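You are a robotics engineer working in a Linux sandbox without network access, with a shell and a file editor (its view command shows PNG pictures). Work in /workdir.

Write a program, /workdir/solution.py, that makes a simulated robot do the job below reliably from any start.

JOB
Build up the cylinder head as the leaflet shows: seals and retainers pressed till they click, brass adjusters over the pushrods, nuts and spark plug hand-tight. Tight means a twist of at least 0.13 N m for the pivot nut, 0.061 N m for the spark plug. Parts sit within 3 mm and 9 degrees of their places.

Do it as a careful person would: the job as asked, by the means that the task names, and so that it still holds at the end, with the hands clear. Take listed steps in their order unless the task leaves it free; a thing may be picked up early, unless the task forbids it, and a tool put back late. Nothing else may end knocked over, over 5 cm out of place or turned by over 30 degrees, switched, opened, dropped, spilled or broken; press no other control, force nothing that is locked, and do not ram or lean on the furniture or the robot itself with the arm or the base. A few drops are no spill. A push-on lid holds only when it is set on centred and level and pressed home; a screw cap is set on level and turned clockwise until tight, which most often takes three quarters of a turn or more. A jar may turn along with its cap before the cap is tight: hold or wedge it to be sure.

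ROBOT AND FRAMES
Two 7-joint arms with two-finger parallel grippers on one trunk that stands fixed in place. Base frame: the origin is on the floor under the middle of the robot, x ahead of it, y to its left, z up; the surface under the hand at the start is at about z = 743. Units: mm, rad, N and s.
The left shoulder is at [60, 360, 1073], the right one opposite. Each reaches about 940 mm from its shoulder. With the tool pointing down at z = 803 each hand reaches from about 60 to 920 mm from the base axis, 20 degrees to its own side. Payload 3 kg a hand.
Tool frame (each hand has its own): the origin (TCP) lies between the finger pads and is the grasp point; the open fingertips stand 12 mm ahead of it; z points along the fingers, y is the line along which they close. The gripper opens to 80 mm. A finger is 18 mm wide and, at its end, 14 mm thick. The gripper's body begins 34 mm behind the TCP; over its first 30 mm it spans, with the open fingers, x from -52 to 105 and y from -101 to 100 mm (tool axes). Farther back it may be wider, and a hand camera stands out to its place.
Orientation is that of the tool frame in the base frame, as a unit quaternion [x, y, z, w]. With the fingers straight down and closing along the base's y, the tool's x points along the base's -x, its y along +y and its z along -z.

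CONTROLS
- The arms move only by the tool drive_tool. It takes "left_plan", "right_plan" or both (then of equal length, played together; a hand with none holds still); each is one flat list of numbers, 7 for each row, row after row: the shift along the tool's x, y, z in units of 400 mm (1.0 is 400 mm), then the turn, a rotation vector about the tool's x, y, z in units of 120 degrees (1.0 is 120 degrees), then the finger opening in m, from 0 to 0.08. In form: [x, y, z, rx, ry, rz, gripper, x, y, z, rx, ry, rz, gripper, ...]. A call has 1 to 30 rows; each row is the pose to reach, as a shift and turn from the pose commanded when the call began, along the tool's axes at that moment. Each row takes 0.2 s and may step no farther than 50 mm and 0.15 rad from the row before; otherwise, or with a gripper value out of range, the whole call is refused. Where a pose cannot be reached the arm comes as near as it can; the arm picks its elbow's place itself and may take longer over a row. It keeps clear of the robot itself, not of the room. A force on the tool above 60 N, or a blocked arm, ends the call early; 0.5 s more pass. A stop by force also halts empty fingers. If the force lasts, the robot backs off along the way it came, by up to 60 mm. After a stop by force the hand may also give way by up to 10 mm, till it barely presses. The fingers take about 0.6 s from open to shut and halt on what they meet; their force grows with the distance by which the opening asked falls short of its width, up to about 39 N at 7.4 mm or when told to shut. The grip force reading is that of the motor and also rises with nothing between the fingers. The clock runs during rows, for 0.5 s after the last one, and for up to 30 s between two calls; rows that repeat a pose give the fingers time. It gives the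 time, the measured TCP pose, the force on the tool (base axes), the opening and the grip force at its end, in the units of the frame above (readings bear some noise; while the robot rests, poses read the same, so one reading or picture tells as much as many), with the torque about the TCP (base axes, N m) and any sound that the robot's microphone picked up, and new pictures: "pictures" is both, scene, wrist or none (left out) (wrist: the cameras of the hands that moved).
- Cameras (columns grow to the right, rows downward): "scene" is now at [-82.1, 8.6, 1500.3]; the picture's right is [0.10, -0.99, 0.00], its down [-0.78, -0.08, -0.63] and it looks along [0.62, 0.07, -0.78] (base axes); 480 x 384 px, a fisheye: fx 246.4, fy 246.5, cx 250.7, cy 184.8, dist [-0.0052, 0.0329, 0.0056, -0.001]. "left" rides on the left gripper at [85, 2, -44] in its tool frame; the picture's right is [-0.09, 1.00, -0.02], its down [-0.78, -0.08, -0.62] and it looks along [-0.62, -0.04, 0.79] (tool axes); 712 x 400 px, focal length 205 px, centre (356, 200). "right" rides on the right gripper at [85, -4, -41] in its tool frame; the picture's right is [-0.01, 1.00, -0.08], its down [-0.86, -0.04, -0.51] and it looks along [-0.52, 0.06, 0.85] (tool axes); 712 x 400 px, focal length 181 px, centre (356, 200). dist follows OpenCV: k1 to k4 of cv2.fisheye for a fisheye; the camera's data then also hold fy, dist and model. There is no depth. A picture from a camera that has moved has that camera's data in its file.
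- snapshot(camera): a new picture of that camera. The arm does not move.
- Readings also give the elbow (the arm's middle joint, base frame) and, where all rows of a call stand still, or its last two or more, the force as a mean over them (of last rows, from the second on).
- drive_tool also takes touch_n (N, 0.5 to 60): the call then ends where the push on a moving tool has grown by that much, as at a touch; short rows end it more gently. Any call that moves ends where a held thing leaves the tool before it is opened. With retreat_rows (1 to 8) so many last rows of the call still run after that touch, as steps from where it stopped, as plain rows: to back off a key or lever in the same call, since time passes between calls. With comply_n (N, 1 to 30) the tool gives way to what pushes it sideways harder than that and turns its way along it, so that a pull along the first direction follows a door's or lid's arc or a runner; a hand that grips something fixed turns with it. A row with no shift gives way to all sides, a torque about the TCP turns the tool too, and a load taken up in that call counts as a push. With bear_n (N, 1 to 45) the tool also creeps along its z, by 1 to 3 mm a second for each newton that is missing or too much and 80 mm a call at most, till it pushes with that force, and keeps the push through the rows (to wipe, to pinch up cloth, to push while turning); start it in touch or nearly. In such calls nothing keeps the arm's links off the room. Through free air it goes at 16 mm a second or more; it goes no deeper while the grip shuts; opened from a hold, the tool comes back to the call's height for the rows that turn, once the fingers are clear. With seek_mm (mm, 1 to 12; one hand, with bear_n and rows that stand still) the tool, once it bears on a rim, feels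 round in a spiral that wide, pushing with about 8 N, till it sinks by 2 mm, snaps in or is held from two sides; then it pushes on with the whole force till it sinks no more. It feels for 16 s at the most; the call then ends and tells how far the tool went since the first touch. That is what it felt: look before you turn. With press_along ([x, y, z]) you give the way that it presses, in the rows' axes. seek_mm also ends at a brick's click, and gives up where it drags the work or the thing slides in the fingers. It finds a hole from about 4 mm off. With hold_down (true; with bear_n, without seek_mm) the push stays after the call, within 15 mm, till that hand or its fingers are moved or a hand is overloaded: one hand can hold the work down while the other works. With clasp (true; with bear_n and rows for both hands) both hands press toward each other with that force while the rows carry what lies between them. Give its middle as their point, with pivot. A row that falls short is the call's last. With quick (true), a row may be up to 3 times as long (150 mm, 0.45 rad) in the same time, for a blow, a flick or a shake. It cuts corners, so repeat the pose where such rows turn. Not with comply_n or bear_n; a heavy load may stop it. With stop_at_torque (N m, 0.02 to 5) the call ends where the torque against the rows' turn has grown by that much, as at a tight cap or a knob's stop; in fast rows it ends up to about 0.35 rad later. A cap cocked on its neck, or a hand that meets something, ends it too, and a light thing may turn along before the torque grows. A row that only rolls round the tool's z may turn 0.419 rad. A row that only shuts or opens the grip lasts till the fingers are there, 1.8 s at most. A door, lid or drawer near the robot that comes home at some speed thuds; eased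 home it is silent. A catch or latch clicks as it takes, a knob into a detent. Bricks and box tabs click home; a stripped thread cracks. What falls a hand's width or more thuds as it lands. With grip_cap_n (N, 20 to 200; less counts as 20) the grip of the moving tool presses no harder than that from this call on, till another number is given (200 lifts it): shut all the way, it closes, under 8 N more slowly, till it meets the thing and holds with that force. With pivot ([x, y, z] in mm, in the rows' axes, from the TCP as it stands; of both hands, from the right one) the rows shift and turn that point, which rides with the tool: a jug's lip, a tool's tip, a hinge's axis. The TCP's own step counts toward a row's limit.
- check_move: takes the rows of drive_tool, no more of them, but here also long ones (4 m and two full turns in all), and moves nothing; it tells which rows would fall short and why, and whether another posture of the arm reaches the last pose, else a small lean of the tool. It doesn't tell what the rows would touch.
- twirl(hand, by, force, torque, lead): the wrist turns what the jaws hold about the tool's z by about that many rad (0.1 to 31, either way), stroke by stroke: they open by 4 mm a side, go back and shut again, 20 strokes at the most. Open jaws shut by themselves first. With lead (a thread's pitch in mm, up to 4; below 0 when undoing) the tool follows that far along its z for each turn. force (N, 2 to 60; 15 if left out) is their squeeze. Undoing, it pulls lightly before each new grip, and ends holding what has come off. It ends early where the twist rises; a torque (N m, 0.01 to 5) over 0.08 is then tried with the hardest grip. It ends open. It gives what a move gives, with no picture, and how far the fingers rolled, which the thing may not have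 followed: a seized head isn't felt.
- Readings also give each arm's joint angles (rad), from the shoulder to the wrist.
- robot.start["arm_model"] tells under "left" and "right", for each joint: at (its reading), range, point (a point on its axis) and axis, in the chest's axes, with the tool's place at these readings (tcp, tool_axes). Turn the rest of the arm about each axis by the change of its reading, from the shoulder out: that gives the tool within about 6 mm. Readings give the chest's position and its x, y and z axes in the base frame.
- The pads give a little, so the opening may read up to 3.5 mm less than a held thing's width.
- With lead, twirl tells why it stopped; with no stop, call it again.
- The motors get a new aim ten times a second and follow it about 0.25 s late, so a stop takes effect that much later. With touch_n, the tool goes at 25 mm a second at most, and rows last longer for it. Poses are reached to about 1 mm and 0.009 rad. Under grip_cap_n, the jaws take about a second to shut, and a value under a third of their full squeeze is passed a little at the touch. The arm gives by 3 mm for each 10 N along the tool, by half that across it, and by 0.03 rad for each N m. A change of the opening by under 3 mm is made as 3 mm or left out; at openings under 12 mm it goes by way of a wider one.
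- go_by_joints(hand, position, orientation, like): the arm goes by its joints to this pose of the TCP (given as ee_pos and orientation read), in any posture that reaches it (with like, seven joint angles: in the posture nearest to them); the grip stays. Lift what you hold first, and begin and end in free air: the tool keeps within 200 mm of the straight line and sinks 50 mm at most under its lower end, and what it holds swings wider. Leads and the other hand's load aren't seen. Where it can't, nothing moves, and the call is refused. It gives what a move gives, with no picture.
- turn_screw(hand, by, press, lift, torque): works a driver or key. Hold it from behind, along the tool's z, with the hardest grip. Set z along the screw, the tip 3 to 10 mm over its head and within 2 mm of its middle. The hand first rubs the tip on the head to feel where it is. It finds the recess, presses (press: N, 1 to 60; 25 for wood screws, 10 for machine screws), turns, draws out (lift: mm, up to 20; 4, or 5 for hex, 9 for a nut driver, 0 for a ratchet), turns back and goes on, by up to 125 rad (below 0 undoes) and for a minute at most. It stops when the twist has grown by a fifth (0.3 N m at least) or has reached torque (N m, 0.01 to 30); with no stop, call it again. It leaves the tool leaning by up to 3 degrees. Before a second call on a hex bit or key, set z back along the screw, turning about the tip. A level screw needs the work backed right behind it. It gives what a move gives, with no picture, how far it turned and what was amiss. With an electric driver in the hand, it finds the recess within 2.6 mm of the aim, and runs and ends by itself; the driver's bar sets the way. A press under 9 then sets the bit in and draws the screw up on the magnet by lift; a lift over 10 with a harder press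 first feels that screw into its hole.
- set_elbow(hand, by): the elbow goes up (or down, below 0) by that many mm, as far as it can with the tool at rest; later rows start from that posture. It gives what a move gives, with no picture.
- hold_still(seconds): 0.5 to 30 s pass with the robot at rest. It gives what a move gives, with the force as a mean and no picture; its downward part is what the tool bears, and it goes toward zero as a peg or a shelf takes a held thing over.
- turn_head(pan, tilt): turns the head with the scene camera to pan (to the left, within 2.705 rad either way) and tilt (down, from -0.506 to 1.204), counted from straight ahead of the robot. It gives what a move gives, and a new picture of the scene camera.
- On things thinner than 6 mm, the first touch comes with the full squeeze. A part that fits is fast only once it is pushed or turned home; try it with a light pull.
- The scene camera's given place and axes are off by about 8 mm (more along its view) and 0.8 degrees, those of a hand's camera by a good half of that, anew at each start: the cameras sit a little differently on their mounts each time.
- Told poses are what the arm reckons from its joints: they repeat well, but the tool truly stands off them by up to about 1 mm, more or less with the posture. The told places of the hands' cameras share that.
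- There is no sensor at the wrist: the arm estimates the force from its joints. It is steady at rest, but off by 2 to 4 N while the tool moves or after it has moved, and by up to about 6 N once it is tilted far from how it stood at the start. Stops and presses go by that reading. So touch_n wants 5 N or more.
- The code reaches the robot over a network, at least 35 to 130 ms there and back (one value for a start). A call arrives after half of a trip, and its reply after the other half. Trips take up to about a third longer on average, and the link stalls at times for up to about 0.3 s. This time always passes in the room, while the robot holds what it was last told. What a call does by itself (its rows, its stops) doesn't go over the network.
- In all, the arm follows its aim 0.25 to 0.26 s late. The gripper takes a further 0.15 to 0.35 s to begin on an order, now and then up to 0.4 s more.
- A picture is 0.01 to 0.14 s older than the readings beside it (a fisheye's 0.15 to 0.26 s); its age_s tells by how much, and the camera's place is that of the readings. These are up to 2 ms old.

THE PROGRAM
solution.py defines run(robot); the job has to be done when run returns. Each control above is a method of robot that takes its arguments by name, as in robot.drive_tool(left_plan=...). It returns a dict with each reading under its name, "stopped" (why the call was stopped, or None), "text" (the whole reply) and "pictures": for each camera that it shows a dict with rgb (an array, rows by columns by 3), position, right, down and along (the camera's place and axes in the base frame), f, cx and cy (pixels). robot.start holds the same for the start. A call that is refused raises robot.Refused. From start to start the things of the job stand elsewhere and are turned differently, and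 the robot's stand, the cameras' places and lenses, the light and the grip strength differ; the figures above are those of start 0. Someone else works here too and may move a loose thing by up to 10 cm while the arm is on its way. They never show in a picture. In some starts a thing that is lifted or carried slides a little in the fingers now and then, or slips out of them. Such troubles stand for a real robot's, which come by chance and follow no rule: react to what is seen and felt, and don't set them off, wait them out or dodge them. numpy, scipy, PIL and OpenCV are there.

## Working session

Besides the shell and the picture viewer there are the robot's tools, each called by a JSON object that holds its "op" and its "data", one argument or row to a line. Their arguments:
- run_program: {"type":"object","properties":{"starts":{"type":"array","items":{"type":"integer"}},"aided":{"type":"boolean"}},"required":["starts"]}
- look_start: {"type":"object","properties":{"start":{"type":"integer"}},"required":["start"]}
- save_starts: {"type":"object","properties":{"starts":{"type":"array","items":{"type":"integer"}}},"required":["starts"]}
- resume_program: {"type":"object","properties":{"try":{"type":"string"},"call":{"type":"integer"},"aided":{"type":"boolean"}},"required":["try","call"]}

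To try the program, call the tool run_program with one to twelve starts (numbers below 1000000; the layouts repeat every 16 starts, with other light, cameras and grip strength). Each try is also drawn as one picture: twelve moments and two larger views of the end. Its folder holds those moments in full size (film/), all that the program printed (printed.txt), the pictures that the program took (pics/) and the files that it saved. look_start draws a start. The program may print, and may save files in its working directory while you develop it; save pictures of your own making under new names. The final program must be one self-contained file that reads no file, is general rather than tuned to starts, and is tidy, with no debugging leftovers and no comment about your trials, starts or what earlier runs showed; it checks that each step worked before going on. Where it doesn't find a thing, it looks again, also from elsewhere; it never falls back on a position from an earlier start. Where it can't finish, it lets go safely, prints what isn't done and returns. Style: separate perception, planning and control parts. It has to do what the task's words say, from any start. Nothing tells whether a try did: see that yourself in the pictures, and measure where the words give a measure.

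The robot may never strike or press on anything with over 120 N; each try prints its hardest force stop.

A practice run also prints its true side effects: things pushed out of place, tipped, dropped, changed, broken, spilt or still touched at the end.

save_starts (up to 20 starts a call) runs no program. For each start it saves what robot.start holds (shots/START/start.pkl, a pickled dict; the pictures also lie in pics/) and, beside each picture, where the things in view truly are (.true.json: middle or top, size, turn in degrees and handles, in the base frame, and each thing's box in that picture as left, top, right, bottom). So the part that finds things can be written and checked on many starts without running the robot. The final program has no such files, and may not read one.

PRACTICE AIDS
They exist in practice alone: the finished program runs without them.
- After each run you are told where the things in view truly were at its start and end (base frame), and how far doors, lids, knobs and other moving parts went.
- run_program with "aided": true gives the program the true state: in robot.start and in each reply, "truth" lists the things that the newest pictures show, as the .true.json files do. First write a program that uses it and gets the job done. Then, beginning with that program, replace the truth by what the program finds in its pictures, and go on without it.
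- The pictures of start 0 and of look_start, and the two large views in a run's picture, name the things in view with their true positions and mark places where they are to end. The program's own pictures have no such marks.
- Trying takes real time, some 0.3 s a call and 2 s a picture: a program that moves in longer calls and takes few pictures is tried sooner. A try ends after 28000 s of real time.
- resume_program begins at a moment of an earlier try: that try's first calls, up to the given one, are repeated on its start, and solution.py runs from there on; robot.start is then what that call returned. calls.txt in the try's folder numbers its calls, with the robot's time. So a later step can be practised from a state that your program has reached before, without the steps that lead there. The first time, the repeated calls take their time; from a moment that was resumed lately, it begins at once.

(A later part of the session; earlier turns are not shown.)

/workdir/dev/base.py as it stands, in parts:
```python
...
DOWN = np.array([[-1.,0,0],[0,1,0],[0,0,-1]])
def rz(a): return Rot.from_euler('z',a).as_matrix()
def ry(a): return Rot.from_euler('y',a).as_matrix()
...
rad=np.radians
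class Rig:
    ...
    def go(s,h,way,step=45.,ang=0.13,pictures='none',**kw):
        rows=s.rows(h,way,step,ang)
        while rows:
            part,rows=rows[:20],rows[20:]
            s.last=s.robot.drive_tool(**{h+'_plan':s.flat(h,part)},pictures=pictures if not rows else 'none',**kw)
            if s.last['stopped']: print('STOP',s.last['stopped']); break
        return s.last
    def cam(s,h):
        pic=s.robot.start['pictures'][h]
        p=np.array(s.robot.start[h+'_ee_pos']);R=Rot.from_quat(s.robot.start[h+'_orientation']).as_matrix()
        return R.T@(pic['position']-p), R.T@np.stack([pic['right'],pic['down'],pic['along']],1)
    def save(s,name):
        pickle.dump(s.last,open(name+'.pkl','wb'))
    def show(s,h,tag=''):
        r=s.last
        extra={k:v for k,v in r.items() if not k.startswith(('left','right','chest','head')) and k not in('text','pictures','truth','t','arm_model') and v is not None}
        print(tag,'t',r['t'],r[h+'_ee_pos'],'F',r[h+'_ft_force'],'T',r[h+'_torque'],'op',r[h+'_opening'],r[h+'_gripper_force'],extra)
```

{"op": "run_program", "data": {
  "starts": [0],
  "aided": true
}}

```text
start 0: the program ran to its end; ended at 18 s after 11 calls; force stops 0; side effects: none; picture: runs/002_start0/film.png
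truly, at the start (base frame, mm): valve spring middle [592.0, 136.0, 757.0], turned -175.0 degrees; pushrod middle [610.0, -399.0, 792.0], turned 81.0 degrees; rocker arm middle [459.0, -197.0, 752.0], turned -168.0 degrees; valve spring middle [583.0, 79.0, 757.0], turned 162.0 degrees; pushrod middle [602.0, -448.0, 792.0], turned 81.0 degrees; rocker arm middle [489.0, -491.0, 752.0], turned 91.0 degrees; stem seal middle [685.0, -46.0, 749.0], turned -167.0 degrees; spring retainer middle [410.0, -453.0, 748.0], turned 67.0 degrees; pivot nut middle [487.0, -112.0, 750.0], turned -60.0 degrees; stem seal middle [438.0, -243.0, 749.0], turned 70.0 degrees; spring retainer middle [642.0, 17.0, 748.0], turned -92.0 degrees; pivot nut middle [684.0, -13.0, 750.0], turned -133.0 degrees; spark plug middle [393.0, -371.0, 754.0], turned 16.0 degrees; leaflet middle [824.0, -259.0, 868.0], turned -91.0 degrees
truly, at the end (base frame, mm): valve spring middle [592.0, 136.0, 757.0], turned -175.0 degrees; pushrod middle [610.0, -399.0, 792.0], turned 81.0 degrees; rocker arm middle [459.0, -197.0, 752.0], turned -168.0 degrees; valve spring middle [583.0, 79.0, 757.0], turned 162.0 degrees; pushrod middle [602.0, -448.0, 792.0], turned 81.0 degrees; rocker arm middle [489.0, -491.0, 752.0], turned 91.0 degrees; stem seal middle [685.0, -46.0, 749.0], turned -167.0 degrees; pivot nut middle [487.0, -112.0, 750.0], turned -60.0 degrees; stem seal middle [438.0, -243.0, 749.0], turned 70.0 degrees; spring retainer middle [642.0, 17.0, 748.0], turned -92.0 degrees; pivot nut middle [684.0, -13.0, 750.0], turned -133.0 degrees; spark plug middle [393.0, -371.0, 754.0], turned 16.0 degrees; leaflet middle [824.0, -259.0, 868.0], turned -91.0 degrees
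 [-0.06, 0.1, -0.01]
left_opening: 80.0
left_gripper_force: 0.1
left_joint angles: [0.229, 0.061, 0.133, 2.028, -0.009, 1.054, 0.365]
left_elbow: [155.8, 327.0, 1383.0]
right_ee_pos: [736.0, -374.7, 911.6]
right_orientation: [0.0, 0.945, -0.004, 0.327]
right_ft_force: [-0.7, -2.3, 2.1]
right_torque: [0.3, 0.12, 0.22]
right_opening: 80.0
right_gripper_force: 0.1
right_joint angles: [-0.122, 0.501, -0.033, 2.053, -0.923, -0.122, 0.808]
right_elbow: [282.1, -390.1, 1311.2]
right joints allow a turn about the tool's z of: [3.142, -4.712]
chest position: [-0.2, -0.1, 1072.9]
chest axes: [[1.0, 0.0, 0.0001], [0.0, 1.0, 0.0], [-0.0001, 0.0, 1.0]]
head pan, tilt: [0.105, 0.894]
[{'name': 'valve spring', 'centre': [592.0, 136.0, 757.0], 'size': [21.0, 21.0, 27.0], 'yaw': -175.0, 'tilt': 0, 'foot_top_z': [743.0, 770.0]}, {'name': 'pushrod', 'centre': [610.0, -399.0, 792.0], 'size': [6.0, 6.0, 89.0], 'yaw': 81.0, 'tilt': 0, 'foot_top_z': [747.0, 837.0]}, {'name': 'rocker arm', 'centre': [459.0, -197.0, 752.0], 'size': [16.0, 65.0, 18.0], 'yaw': -168.0, 'tilt': 0, 'foot_top_z': [743.0, 761.0]}, {'name': 'valve spring', 'centre': [583.0, 79.0, 757.0], 'size': [21.0, 21.0, 27.0], 'yaw': 162.0, 'tilt': 0, 'foot_top_z': [743.0, 770.0]}, {'name': 'pushrod', 'centre': [602.0, -448.0, 792.0], 'size': [6.0, 6.0, 89.0], 'yaw': 81.0, 'tilt': 0, 'foot_top_z': [747.0, 837.0]}, {'name': 'rocker arm', 'centre': [489.0, -491.0, 752.0], 'size': [16.0, 65.0, 18.0], 'yaw': 91.0, 'tilt': 0, 'foot_top_z': [743.0, 761.0]}, {'name': 'stem seal', 'centre': [685.0, -46.0, 749.0], 'size': [13.0, 13.0, 11.0], 'yaw': -167.0, 'tilt': 0, 'foot_top_z': [743.0, 754.0]}, {'name': 'pivot nut', 'centre': [487.0, -112.0, 750.0], 'size': [14.0, 16.0, 13.0], 'yaw': -60.0, 'tilt': 0, 'foot_top_z': [743.0, 756.0]}, {'name':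 'stem seal', 'centre': [438.0, -243.0, 749.0], 'size': [13.0, 13.0, 11.0], 'yaw': 70.0, 'tilt': 0, 'foot_top_z': [743.0, 754.0]}, {'name': 'spring retainer', 'centre': [642.0, 17.0, 748.0], 'size': [22.0, 22.0, 8.0], 'yaw': -92.0, 'tilt': 0, 'foot_top_z': [743.0, 752.0]}, {'name': 'pivot nut', 'centre': [684.0, -13.0, 750.0], 'size': [14.0, 16.0, 13.0], 'yaw': -133.0, 'tilt': 0, 'foot_top_z': [743.0, 756.0]}, {'name': 'spark plug', 'centre': [393.0, -371.0, 754.0], 'size': [21.0, 24.0, 69.0], 'yaw': 16.0, 'tilt': 90, 'foot_top_z': [743.0, 764.0]}, {'name': 'leaflet', 'centre': [824.0, -259.0, 868.0], 'size': [395.0, 181.0, 250.0], 'yaw': -91.0, 'tilt': 0, 'foot_top_z': [743.0, 993.0]}]
```

```bash
cd /workdir; ls runs/002_start0 runs/002_start0/pics runs/002_start0/film; cat runs/002_start0/calls.txt | cut -c1-200; grep -v "^\[{" runs/002_start0/printed.txt | head -12 | cut -c1-250
```

```text
runs/002_start0:
calls.txt
film
film.png
h0.pkl
h1.pkl
leaf0.pkl
leaf1.pkl
leaf2.pkl
leaf3.pkl
leaf4.pkl
leaf5.pkl
leaf6.pkl
leaf7.pkl
leaf8.pkl
pics
printed.txt
solution.py

runs/002_start0/film:
00_0s.png
01_0s.png
02_5s.png
03_5s.png
04_10s.png
05_10s.png
06_17s.png
07_17s.png
08_18s.png
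09_18s.png
10_18s.png
11_18s.png

runs/002_start0/pics:
000_left.json
000_left.png
000_right.json
000_right.png
000_scene.json
000_scene.png
001_right.json
001_right.png
002_right.json
002_right.png
003_right.json
003_right.png
005_right.json
005_right.png
006_right.json
006_right.png
007_right.json
007_right.png
008_right.json
008_right.png
010_right.json
010_right.png
011_right.json
011_right.png
012_right.json
012_right.png
012_scene.json
012_scene.png
013_right.json
013_right.png
013_scene.json
013_scene.png
1 2.1 s drive_tool
2 4.4 s drive_tool
3 5.4 s drive_tool
4 6.3 s drive_tool
5 8.1 s drive_tool
6 9.2 s drive_tool
7 10.4 s drive_tool
8 11.4 s drive_tool
9 13.2 s drive_tool
10 16.5 s drive_tool
11 18.3 s drive_tool
 t 2.1 [682.1, -254.3, 954.0] F [-0.1, -2.1, 1.9] T [0.27, 0.01, 0.31] op 80.0 0.1 {}
 t 4.4 [766.2, -374.9, 967.6] F [-0.4, -3.0, 0.9] T [0.37, 0.04, 0.25] op 80.0 0.1 {}
 t 5.4 [767.0, -296.2, 969.4] F [-1.0, -3.4, 1.1] T [0.47, 0.02, 0.27] op 80.0 0.1 {}
 t 6.3 [766.7, -214.9, 969.2] F [-0.6, -3.5, 1.4] T [0.26, -0.05, 0.23] op 80.0 0.0 {}
 t 8.1 [765.8, -136.4, 969.2] F [-0.3, -2.2, 0.5] T [0.25, 0.07, 0.04] op 80.0 0.0 {}
 t 9.2 [735.3, -136.2, 911.3] F [-0.7, -1.0, 2.6] T [0.12, 0.16, 0.08] op 80.0 0.2 {}
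 t 10.4 [736.0, -215.0, 912.5] F [0.6, -1.4, 1.0] T [0.32, 0.04, 0.2] op 80.0 0.2 {}
 t 11.4 [734.6, -294.4, 912.0] F [-1.8, -0.8, 0.7] T [0.14, -0.09, 0.08] op 80.0 0.1 {}
 t 13.2 [736.0, -374.7, 911.6] F [-0.7, -2.3, 2.1] T [0.3, 0.12, 0.22] op 80.0 0.1 {}
t: 13.2
left_ee_pos: [587.8, 161.8, 1058.1]
left_orientation: [0.0, 1.0, 0.0, 0.0]
```

View /workdir/runs/002_start0/film.png

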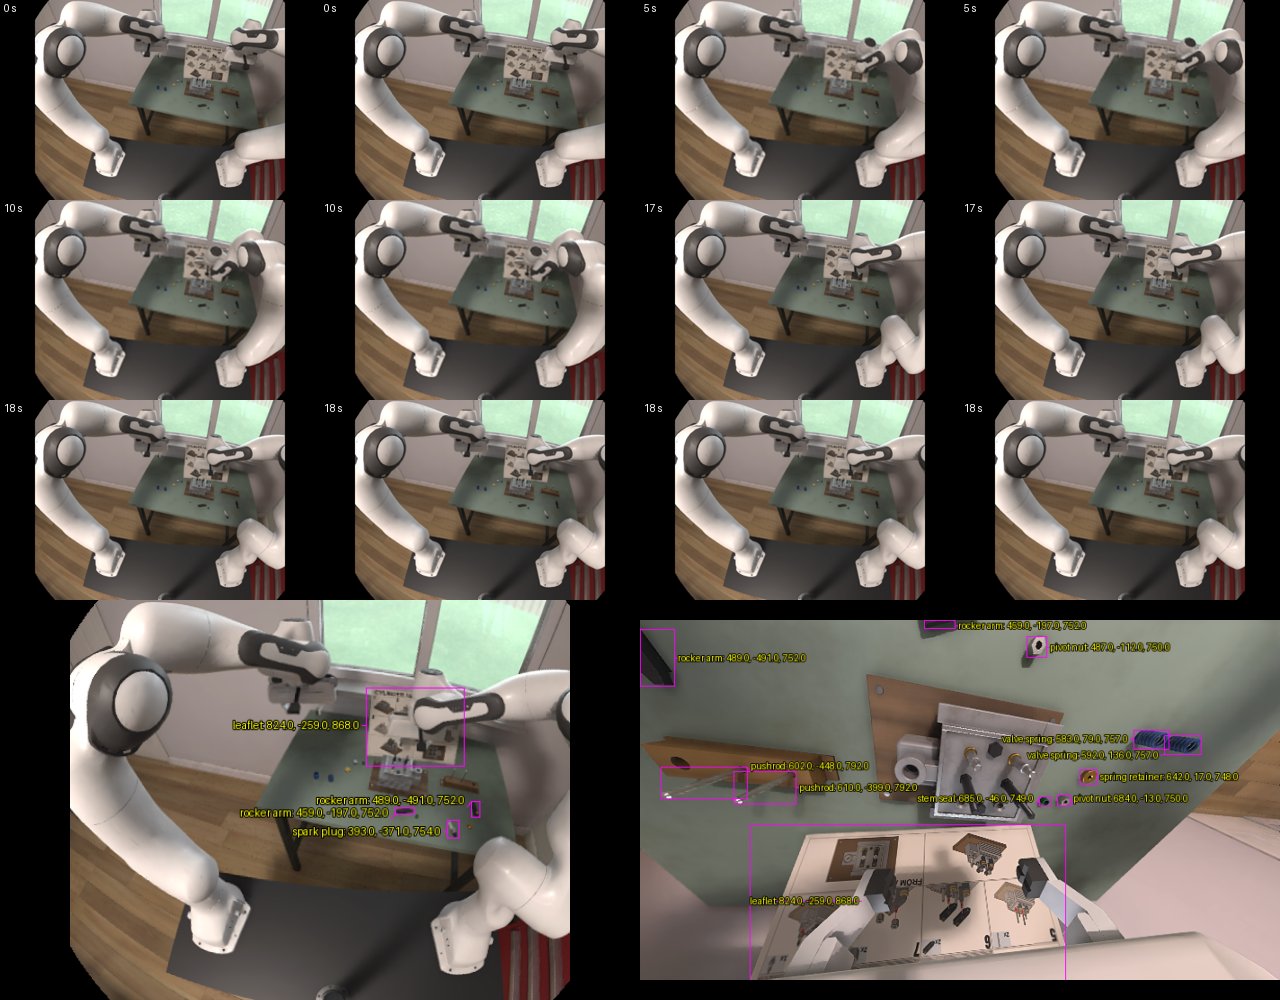

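```bash
cd /workdir; python3 -c "
import pickle,cv2,numpy as np
ims=[pickle.load(open(f'runs/002_start0/leaf{k}.pkl','rb'))['pictures']['right']['rgb'][::-1,::-1,::-1] for k in range(9)]
cv2.imwrite('v/l0.png',cv2.resize(ims[0][30:380,100:620],None,fx=3,fy=3,interpolation=cv2.INTER_CUBIC))
"
```

```text
(no output)
```

View /workdir/v/l0.png

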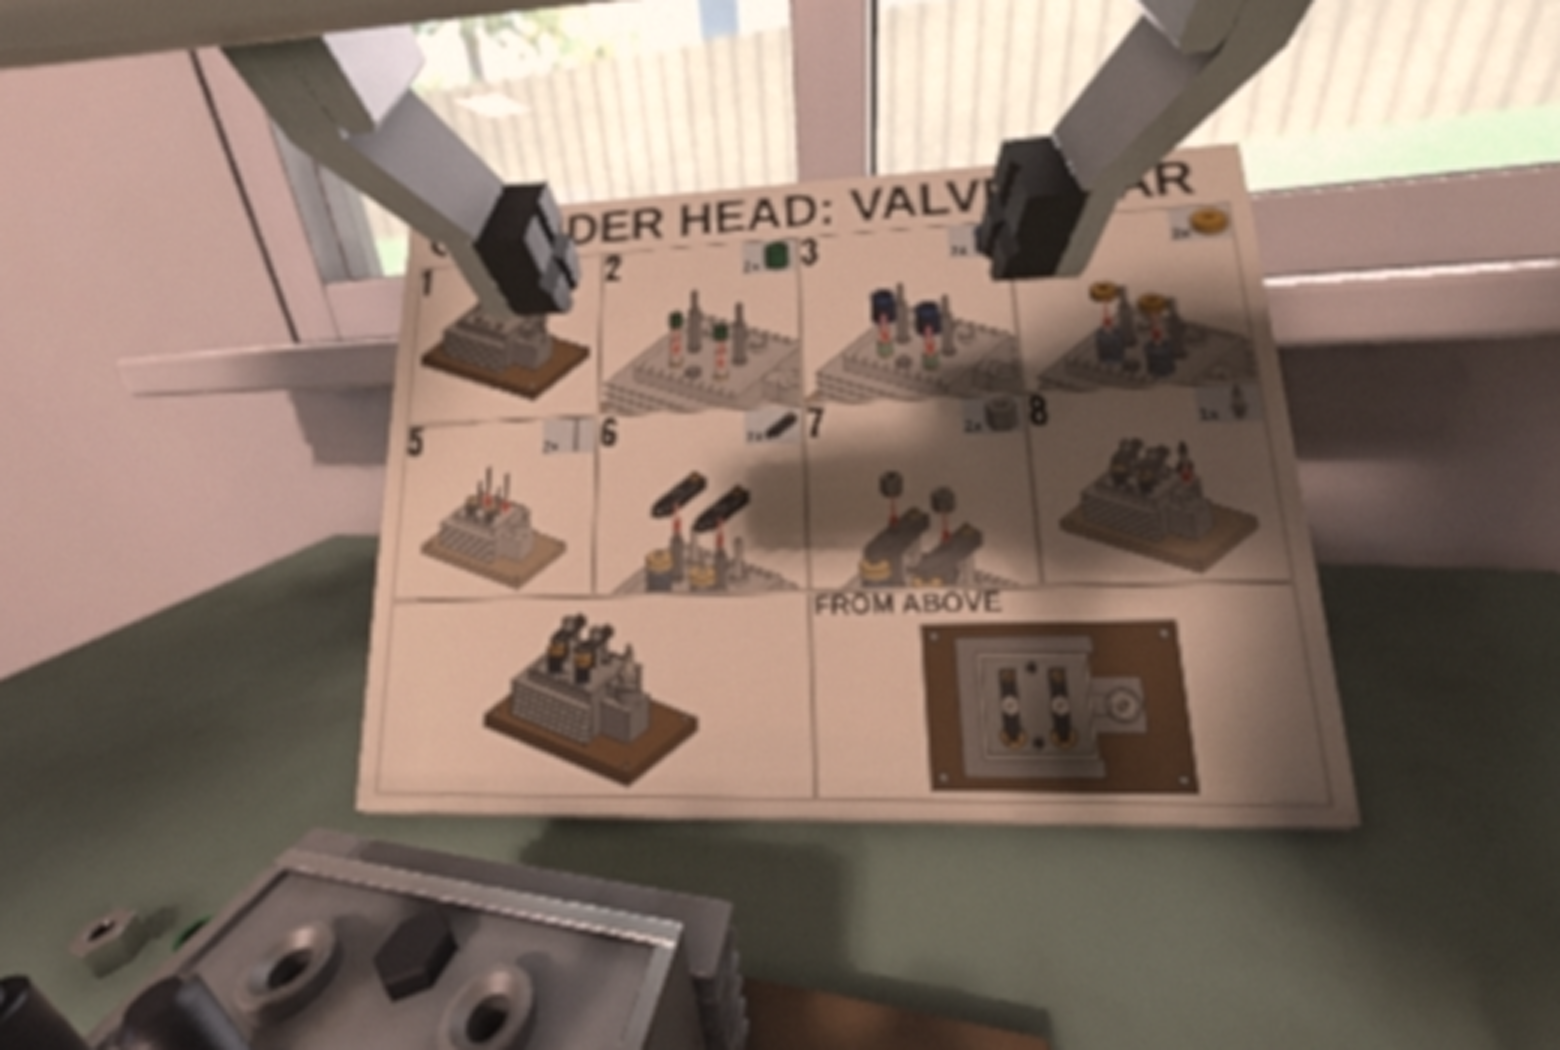

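```bash
cd /workdir; python3 -c "
import pickle,cv2,numpy as np
ims=[pickle.load(open(f'runs/002_start0/leaf{k}.pkl','rb'))['pictures']['right']['rgb'][::-1,::-1,::-1] for k in range(9)]
cr=[cv2.resize(ims[k][100:340,210:500],None,fx=2.6,fy=2.6,interpolation=cv2.INTER_CUBIC) for k in (3,1,6,8)]
W=np.vstack([np.hstack(cr[:2]),np.hstack(cr[2:])])
cv2.imwrite('v/l1.png',np.clip(W*1.4,0,255).astype('u1'))
ims=[pickle.load(open(f'runs/002_start0/h{k}.pkl','rb'))['pictures']['right']['rgb'][::-1,::-1,::-1] for k in range(2)]
cv2.imwrite('v/h1.png',np.hstack([cv2.resize(ims[0][80:280,250:470],None,fx=3.5,fy=3.5,interpolation=cv2.INTER_CUBIC),cv2.resize(ims[1][150:350,250:470],None,fx=3.5,fy=3.5,interpolation=cv2.INTER_CUBIC)]))
"
```

```text
(no output)
```

View /workdir/v/l1.png

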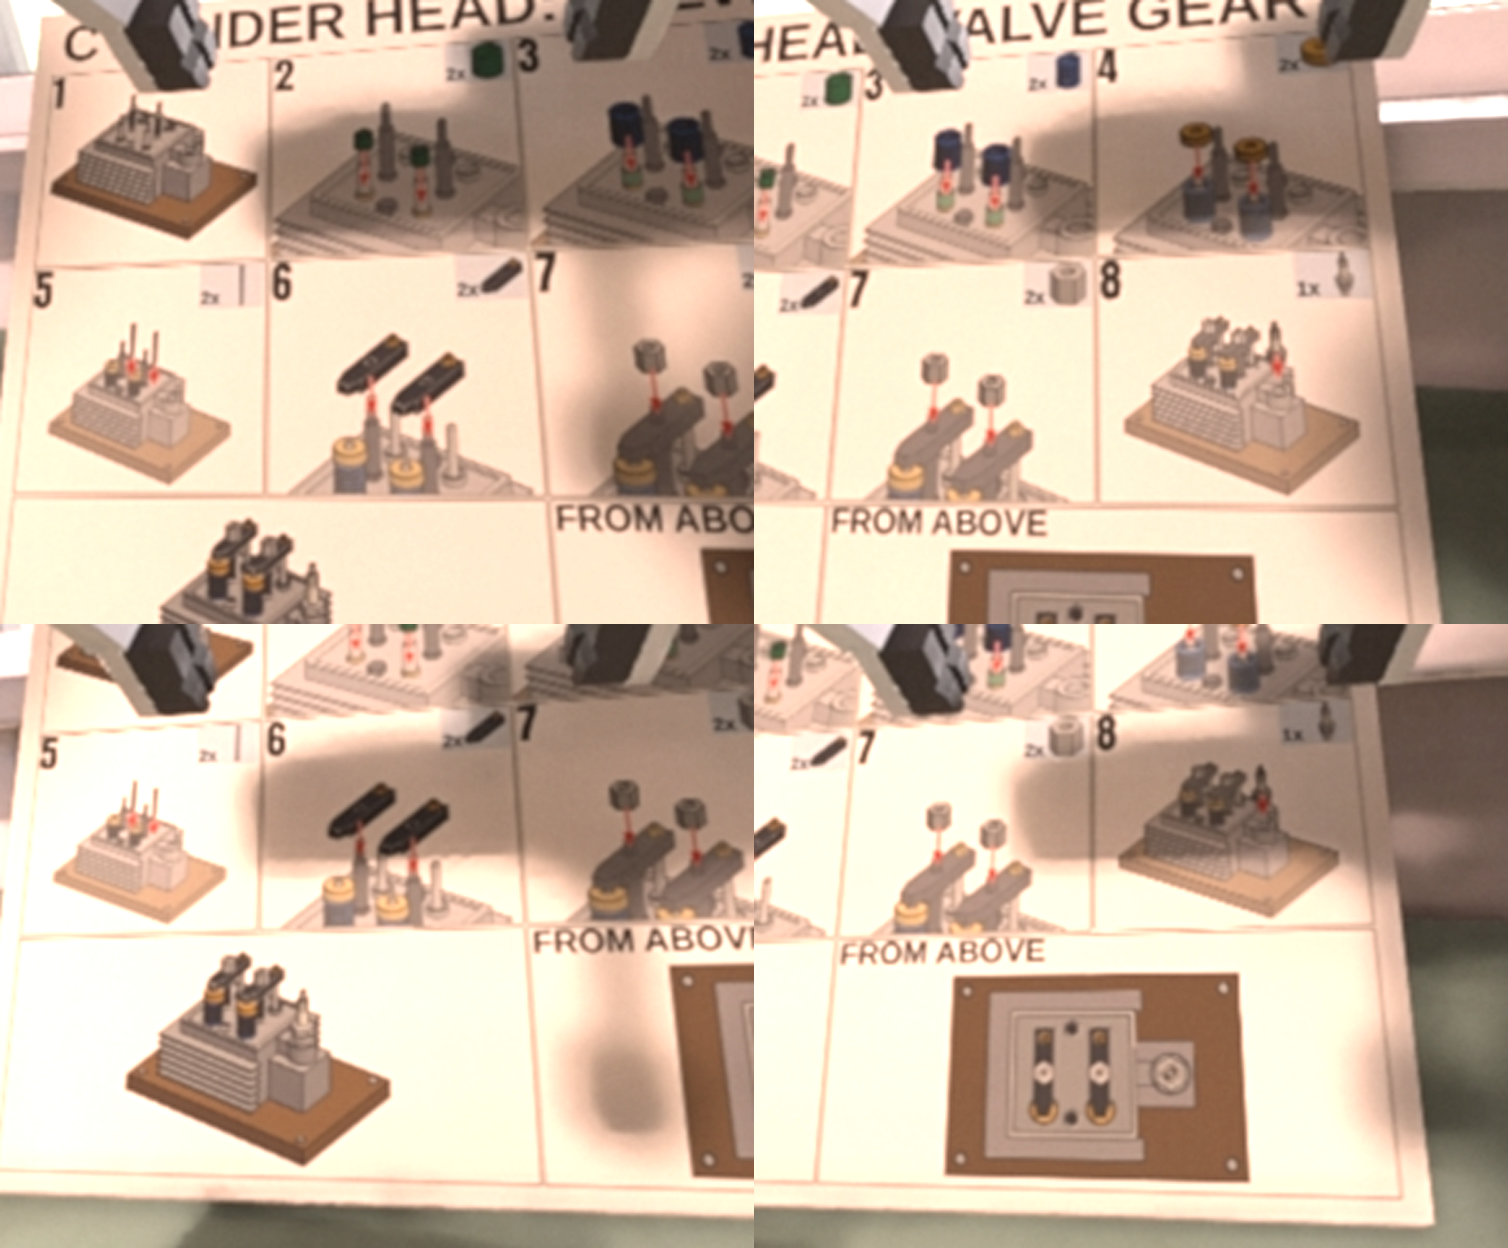

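View /workdir/v/h1.png

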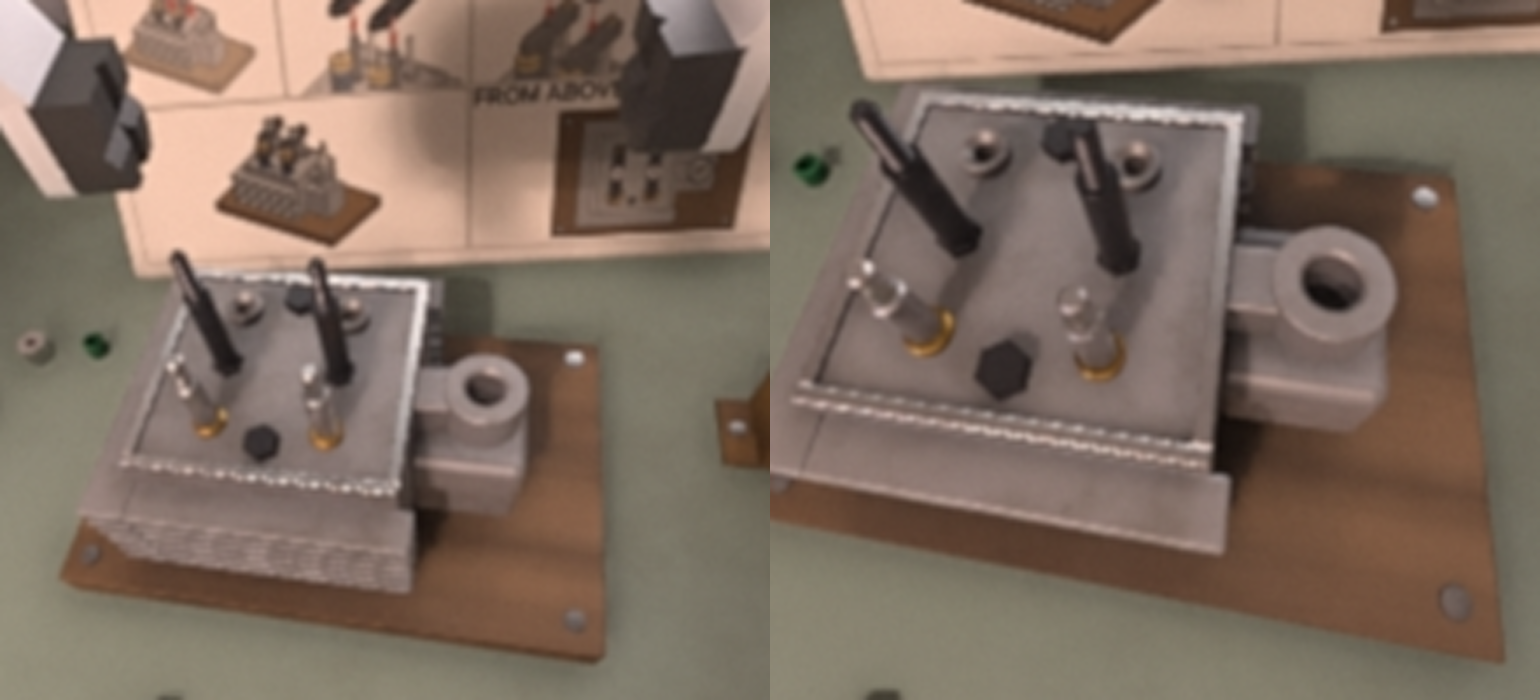

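```bash
cd /workdir; python3 -c "
import pickle,cv2,numpy as np
ims=[]
for s in range(16):
    d=pickle.load(open(f'shots/{s}/start.pkl','rb'))
    o=[]
    for c in ('left','right'):
        im=d['pictures'][c]['rgb']; g=cv2.cvtColor(im,cv2.COLOR_RGB2GRAY).astype('f4')
        g1=cv2.GaussianBlur(g,(0,0),2)
        m=lambda g:np.percentile(np.hypot(*np.gradient(g)),99.7)
        noise=np.median(np.abs(g-cv2.GaussianBlur(g,(0,0),1.5)))*1.48
        o.append('%s f%d sharp %.2f noise %.1f mean %d'%(c,d['pictures'][c]['f'],m(g)/m(g1),noise,g.mean()))
        if s in(1,2,3,9,10,13): ims.append(im[::-1,::-1,::-1][100:,100:612])
    print(s,o)
cv2.imwrite('v/a.png',np.vstack([np.hstack(ims[i:i+3]) for i in range(0,12,3)]))
"
```

```text
0 ['left f205 sharp 3.82 noise 1.3 mean 112', 'right f180 sharp 2.37 noise 0.9 mean 131']
1 ['left f202 sharp 3.09 noise 1.3 mean 128', 'right f215 sharp 4.38 noise 1.5 mean 107']
2 ['left f218 sharp 3.00 noise 2.4 mean 119', 'right f192 sharp 2.69 noise 2.8 mean 114']
3 ['left f224 sharp 2.94 noise 1.7 mean 136', 'right f200 sharp 2.59 noise 1.6 mean 116']
4 ['left f206 sharp 3.58 noise 2.1 mean 90', 'right f220 sharp 4.16 noise 1.7 mean 100']
5 ['left f187 sharp 3.62 noise 2.2 mean 139', 'right f193 sharp 2.24 noise 1.1 mean 114']
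6 ['left f210 sharp 4.97 noise 1.3 mean 97', 'right f182 sharp 4.25 noise 1.3 mean 103']
7 ['left f217 sharp 2.72 noise 1.7 mean 100', 'right f211 sharp 3.25 noise 0.9 mean 111']
8 ['left f211 sharp 2.28 noise 1.2 mean 149', 'right f214 sharp 2.95 noise 1.8 mean 116']
9 ['left f211 sharp 3.89 noise 2.0 mean 110', 'right f217 sharp 3.43 noise 2.5 mean 109']
10 ['left f215 sharp 3.62 noise 1.2 mean 106', 'right f204 sharp 2.53 noise 1.8 mean 120']
11 ['left f204 sharp 3.99 noise 1.5 mean 125', 'right f218 sharp 3.04 noise 2.0 mean 140']
12 ['left f205 sharp 3.24 noise 1.3 mean 115', 'right f178 sharp 2.01 noise 1.0 mean 93']
13 ['left f209 sharp 3.39 noise 1.7 mean 122', 'right f218 sharp 2.73 noise 1.5 mean 117']
14 ['left f221 sharp 3.04 noise 1.6 mean 120', 'right f196 sharp 3.75 noise 1.7 mean 120']
15 ['left f180 sharp 2.30 noise 1.3 mean 117', 'right f181 sharp 3.16 noise 2.3 mean 133']
```

View /workdir/v/a.png

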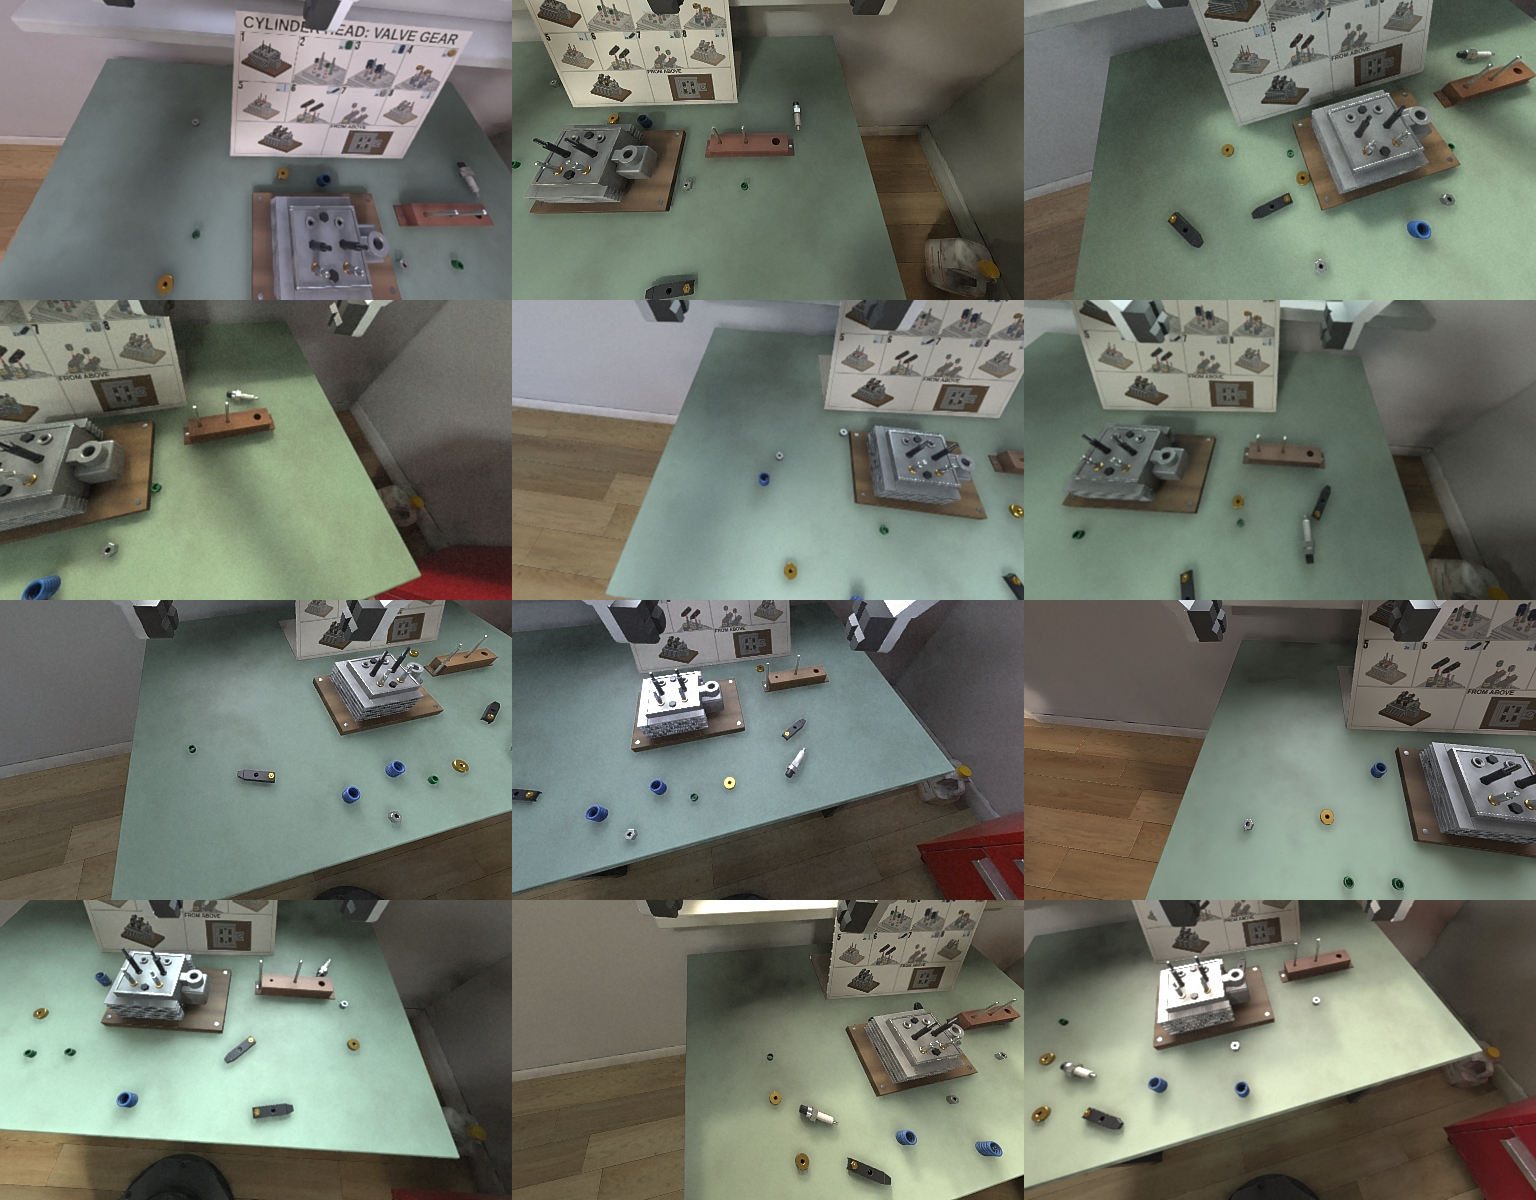

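```bash
cd /workdir; cat > dev/util.py <<'E'
import pickle,cv2,numpy as np,json,glob
from scipy.spatial.transform import Rotation as Rot
def camR(p): return np.stack([p['right'],p['down'],p['along']],1)
def ray(p,u,v):
    d=camR(p)@np.array([(u-p['cx'])/p['f'],(v-p['cy'])/p['f'],1]); return np.array(p['position']),d/np.linalg.norm(d)
def tri(rays):
    A=np.zeros((3,3));b=np.zeros(3)
    for o,d in rays:
        M=np.eye(3)-np.outer(d,d);A+=M;b+=M@o
    return np.linalg.solve(A,b)
def load(f): return pickle.load(open(f,'rb'))
def montage(ims,n,fn):
    h=max(i.shape[0] for i in ims);w=max(i.shape[1] for i in ims)
    W=np.zeros((h*((len(ims)+n-1)//n),w*n,3),'u1')
    for k,i in enumerate(ims): W[k//n*h:k//n*h+i.shape[0],k%n*w:k%n*w+i.shape[1]]=i
    cv2.imwrite(fn,W[:,:,::-1])
def truth(s):
    seen={}
    for c in ['scene','left','right']:
        for t in json.load(open(f'/workdir/shots/{s}/pics/000_{c}.true.json'))['things']: seen[(t['name'],tuple(t['centre']))]=t
    return [seen[k] for k in sorted(seen)]
E
cd dev; python3 -c "
from util import *
d=load('../shots/1/start.pkl')['pictures']
print(tri([ray(d['left'],278,23),ray(d['right'],567,126)]))
print(tri([ray(d['left'],711-425,399-316),ray(d['right'],711-180,399-237)]))
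print(tri([ray(d['left'],711-478,399-342),ray(d['right'],711-215,399-255)]))
"
cat > e2.py <<'E'
def run(robot):
    g=Rig(robot); h='right'
    c,C=g.cam(h); k=[0]
    def shot(h,p,R,name,gr=0.08):
        r=g.go(h,[(p,R,gr)]*3,pictures='wrist'); g.show(h,name+' want %s'%np.round(p)); g.save(f'{k[0]:02d}_{name}'); k[0]+=1
    g.go('left',[([450,420,1120],DOWN)])
    H=np.array([494,22,830.])
    for a,dx,dy,z in [(0,-30,0,990),(0,30,-60,960),(0,30,60,960),(0,20,0,925),(45,0,0,925),(90,0,20,925),(135,0,0,925),(175,-20,0,925),(90,0,-30,990),(-40,0,0,925),(0,-40,0,910),(0,0,-80,900)]:
        shot(h,[H[0]+dx,H[1]+dy,z],rz(rad(a))@DOWN,'head')
    shot(h,[430,22,925],ry(rad(-35))@DOWN,'headside')
    shot(h,[430,22,880],ry(rad(-35))@DOWN,'headside')
    g.go(h,[([430,-100,960],DOWN)])
    shot(h,[497,-70,900],rz(rad(90))@ry(rad(-30))@DOWN,'headside')
    g.go(h,[([470,-200,960],DOWN)])
    shot(h,[540,-230,870],DOWN,'rack')
    shot(h,[495,-250,800],DOWN,'seal')
    shot(h,[471,-244,780],DOWN,'seal',0.04)
    g.go(h,[([470,-244,900],DOWN,0.08),([620,-350,900],DOWN)])
    shot(h,[660,-370,830],DOWN,'plug')
    shot(h,[623,-345,810],rz(rad(90))@DOWN,'plug')
    shot(h,[623,-315,775],rz(rad(90))@DOWN,'plug')
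    shot(h,[623,-360,775],rz(rad(90))@DOWN,'plug')
    g.go(h,[([623,-350,920],rz(rad(90))@DOWN),([380,-170,920],rz(rad(90))@DOWN)])
    shot(h,[320,-120,790],rz(rad(90))@DOWN,'rocker')
    shot(h,[360,-160,800],DOWN,'rocker')
    shot(h,[320,-150,770],DOWN,'rocker')
    shot(h,[320,-150,790],ry(rad(-30))@DOWN,'rocker')
    g.go(h,[([400,-170,850],DOWN)])
    shot(h,[469,-150,815],rz(rad(45))@DOWN,'nut')
    shot(h,[400,-300,850],DOWN,'fing',0.08)
    shot(h,[400,-300,850],DOWN,'fing',0.04)
    shot(h,[400,-300,850],DOWN,'fing',0.015)
    shot(h,[400,-300,850],DOWN,'fing',0.0)
    g.go(h,[([400,-120,1050],DOWN,0.03)])
    Rl=rz(rad(-90))@ry(rad(-50))@DOWN
    shot('left',[400,40,1130],Rl,'other')
    g.go(h,[([400,-70,1050],rz(rad(90))@DOWN,0.03)])
    shot('left',[400,20,1130],Rl,'other')
E
cat base.py e2.py > ../solution.py
```

```text
[462.16891724  35.13952243 834.22754253]
[531.11408861  26.77350581 814.53809367]
[500.08333111 -50.27750046 814.45208557]
```

```bash
cd /workdir/dev; sed -i 's/(0,-40,0,910),(0,0,-80,900)/(0,-40,0,915),(0,20,-100,915)/' e2.py; cat base.py e2.py > ../solution.py
```

```text
(no output)
```

{"op": "run_program", "data": {
  "starts": [1]
}}

```text
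start 1: the program ran to its end; ended at 88 s after 41 calls; force stops 0; side effects: none; picture: runs/003_start1/film.png
truly, at the start (base frame, mm): valve spring middle [364.0, 186.0, 749.0], turned -50.0 degrees; pushrod middle [546.0, -192.0, 786.0], turned 92.0 degrees; rocker arm middle [320.0, -147.0, 745.0], turned -171.0 degrees; valve spring middle [600.0, -12.0, 749.0], turned 30.0 degrees; pushrod middle [549.0, -244.0, 786.0], turned 92.0 degrees; rocker arm middle [283.0, 263.0, 745.0], turned -103.0 degrees; stem seal middle [471.0, -244.0, 741.0], turned 67.0 degrees; spring retainer middle [436.0, 257.0, 740.0], turned -80.0 degrees; pivot nut middle [469.0, -137.0, 742.0], turned -84.0 degrees; stem seal middle [500.0, 224.0, 741.0], turned 12.0 degrees; spring retainer middle [610.0, 70.0, 740.0], turned 47.0 degrees; pivot nut middle [707.0, 264.0, 742.0], turned 54.0 degrees; spark plug middle [623.0, -350.0, 746.0], turned -177.0 degrees; leaflet middle [740.0, -10.0, 859.0], turned -87.0 degrees
truly, at the end (base frame, mm): valve spring middle [364.0, 186.0, 749.0], turned -50.0 degrees; pushrod middle [546.0, -192.0, 786.0], turned 92.0 degrees; rocker arm middle [320.0, -147.0, 745.0], turned -171.0 degrees; valve spring middle [600.0, -12.0, 749.0], turned 30.0 degrees; pushrod middle [549.0, -244.0, 786.0], turned 92.0 degrees; rocker arm middle [283.0, 263.0, 745.0], turned -103.0 degrees; stem seal middle [471.0, -244.0, 741.0], turned 67.0 degrees; spring retainer middle [436.0, 257.0, 740.0], turned -80.0 degrees; pivot nut middle [469.0, -137.0, 742.0], turned -84.0 degrees; stem seal middle [500.0, 224.0, 741.0], turned 12.0 degrees; spring retainer middle [610.0, 70.0, 740.0], turned 47.0 degrees; pivot nut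 middle [707.0, 264.0, 742.0], turned 54.0 degrees; spark plug middle [623.0, -350.0, 746.0], turned -177.0 degrees; leaflet middle [740.0, -10.0, 859.0], turned -87.0 degrees
915.] t 30.0 [514.2, -78.7, 915.4] F [-0.1, -0.4, -1.6] T [0.02, -0.06, 0.07] op 79.9 0.1 {}
headside want [430  22 925] t 32.0 [429.4, 22.1, 924.4] F [-1.1, 0.5, -0.3] T [-0.05, -0.16, -0.03] op 79.9 0.0 {}
headside want [430  22 880] t 34.1 [429.7, 22.1, 880.2] F [-0.6, -0.8, 1.2] T [0.13, 0.1, -0.1] op 79.9 0.1 {}
headside want [497 -70 900] t 39.2 [497.4, -70.8, 899.3] F [-0.2, -0.7, -1.2] T [0.05, -0.11, 0.0] op 79.9 0.1 {}
rack want [ 540 -230  870] t 44.1 [540.5, -229.7, 869.2] F [-2.4, -0.4, -1.2] T [0.04, -0.29, -0.01] op 79.9 0.0 {}
seal want [ 495 -250  800] t 45.4 [495.0, -250.1, 801.0] F [-0.1, -0.1, 0.1] T [0.06, -0.07, -0.02] op 79.9 0.0 {}
seal want [ 471 -244  780] t 46.6 [470.9, -244.1, 779.4] F [1.0, -0.3, 0.7] T [0.13, 0.13, 0.07] op 40.0 0.1 {}
plug want [ 660 -370  830] t 50.1 [658.5, -369.5, 829.0] F [-1.1, -0.3, -1.4] T [0.1, -0.09, 0.0] op 79.9 0.1 {}
plug want [ 623 -345  810] t 53.7 [623.0, -345.5, 810.9] F [-1.2, -1.5, -0.5] T [0.19, -0.13, 0.0] op 79.9 0.0 {}
plug want [ 623 -315  775] t 55.1 [623.8, -318.3, 779.4] F [-1.9, -12.3, 14.4] T [0.19, 0.59, 0.54] op 79.9 0.0 {}
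plug want [ 623 -360  775] t 56.4 [621.5, -356.1, 769.8] F [-1.4, 0.2, -0.3] T [0.07, -0.2, -0.07] op 79.9 0.0 {}
rocker want [ 320 -120  790] t 60.9 [319.6, -119.0, 790.3] F [-1.8, -1.1, 1.8] T [0.07, -0.18, 0.14] op 79.9 0.0 {}
rocker want [ 360 -160  800] t 64.5 [360.2, -160.0, 799.8] F [-1.6, -0.4, -0.9] T [0.15, -0.13, -0.06] op 79.9 0.1 {}
rocker want [ 320 -150  770] t 65.8 [319.6, -150.8, 769.8] F [1.9, -0.1, 1.7] T [0.01, 0.21, 0.09] op 79.9 0.1 {}
rocker want [ 320 -150  790] t 67.6 [320.3, -148.9, 790.4] F [-0.8, 0.5, 0.3] T [0.05, 0.02, -0.09] op 79.9 0.0 {}
nut want [ 469 -150  815] t 71.4 [468.9, -150.4, 815.0] F [-1.7, -1.2, 1.5] T [0.03, -0.25, 0.01] op 79.9 0.1 {}
fing want [ 400 -300  850] t 73.8 [400.5, -300.2, 849.4] F [-1.1, 1.4, 0.3] T [-0.12, -0.11, -0.09] op 79.9 0.1 {}
fing want [ 400 -300  850] t 75.0 [400.5, -299.7, 850.0] F [-1.1, 0.5, -0.8] T [-0.1, -0.1, -0.09] op 40.0 0.1 {}
fing want [ 400 -300  850] t 76.2 [399.7, -300.5, 850.0] F [-1.2, 0.4, -1.3] T [-0.04, -0.08, -0.03] op 15.1 0.1 {}
fing want [ 400 -300  850] t 77.3 [399.7, -300.4, 850.0] F [-1.1, 0.4, -1.3] T [-0.04, -0.07, -0.04] op 0.0 24.1 {}
other want [ 400   40 1130] t 83.6 [400.1, 40.0, 1130.2] F [-0.6, -2.2, -0.3] T [0.09, -0.17, -0.02] op 79.9 0.0 {}
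other want [ 400   20 1130] t 88.1 [399.6, 20.2, 1129.7] F [0.3, -1.1, -0.4] T [0.16, -0.12, -0.12] op 79.9 0.1 {}
```

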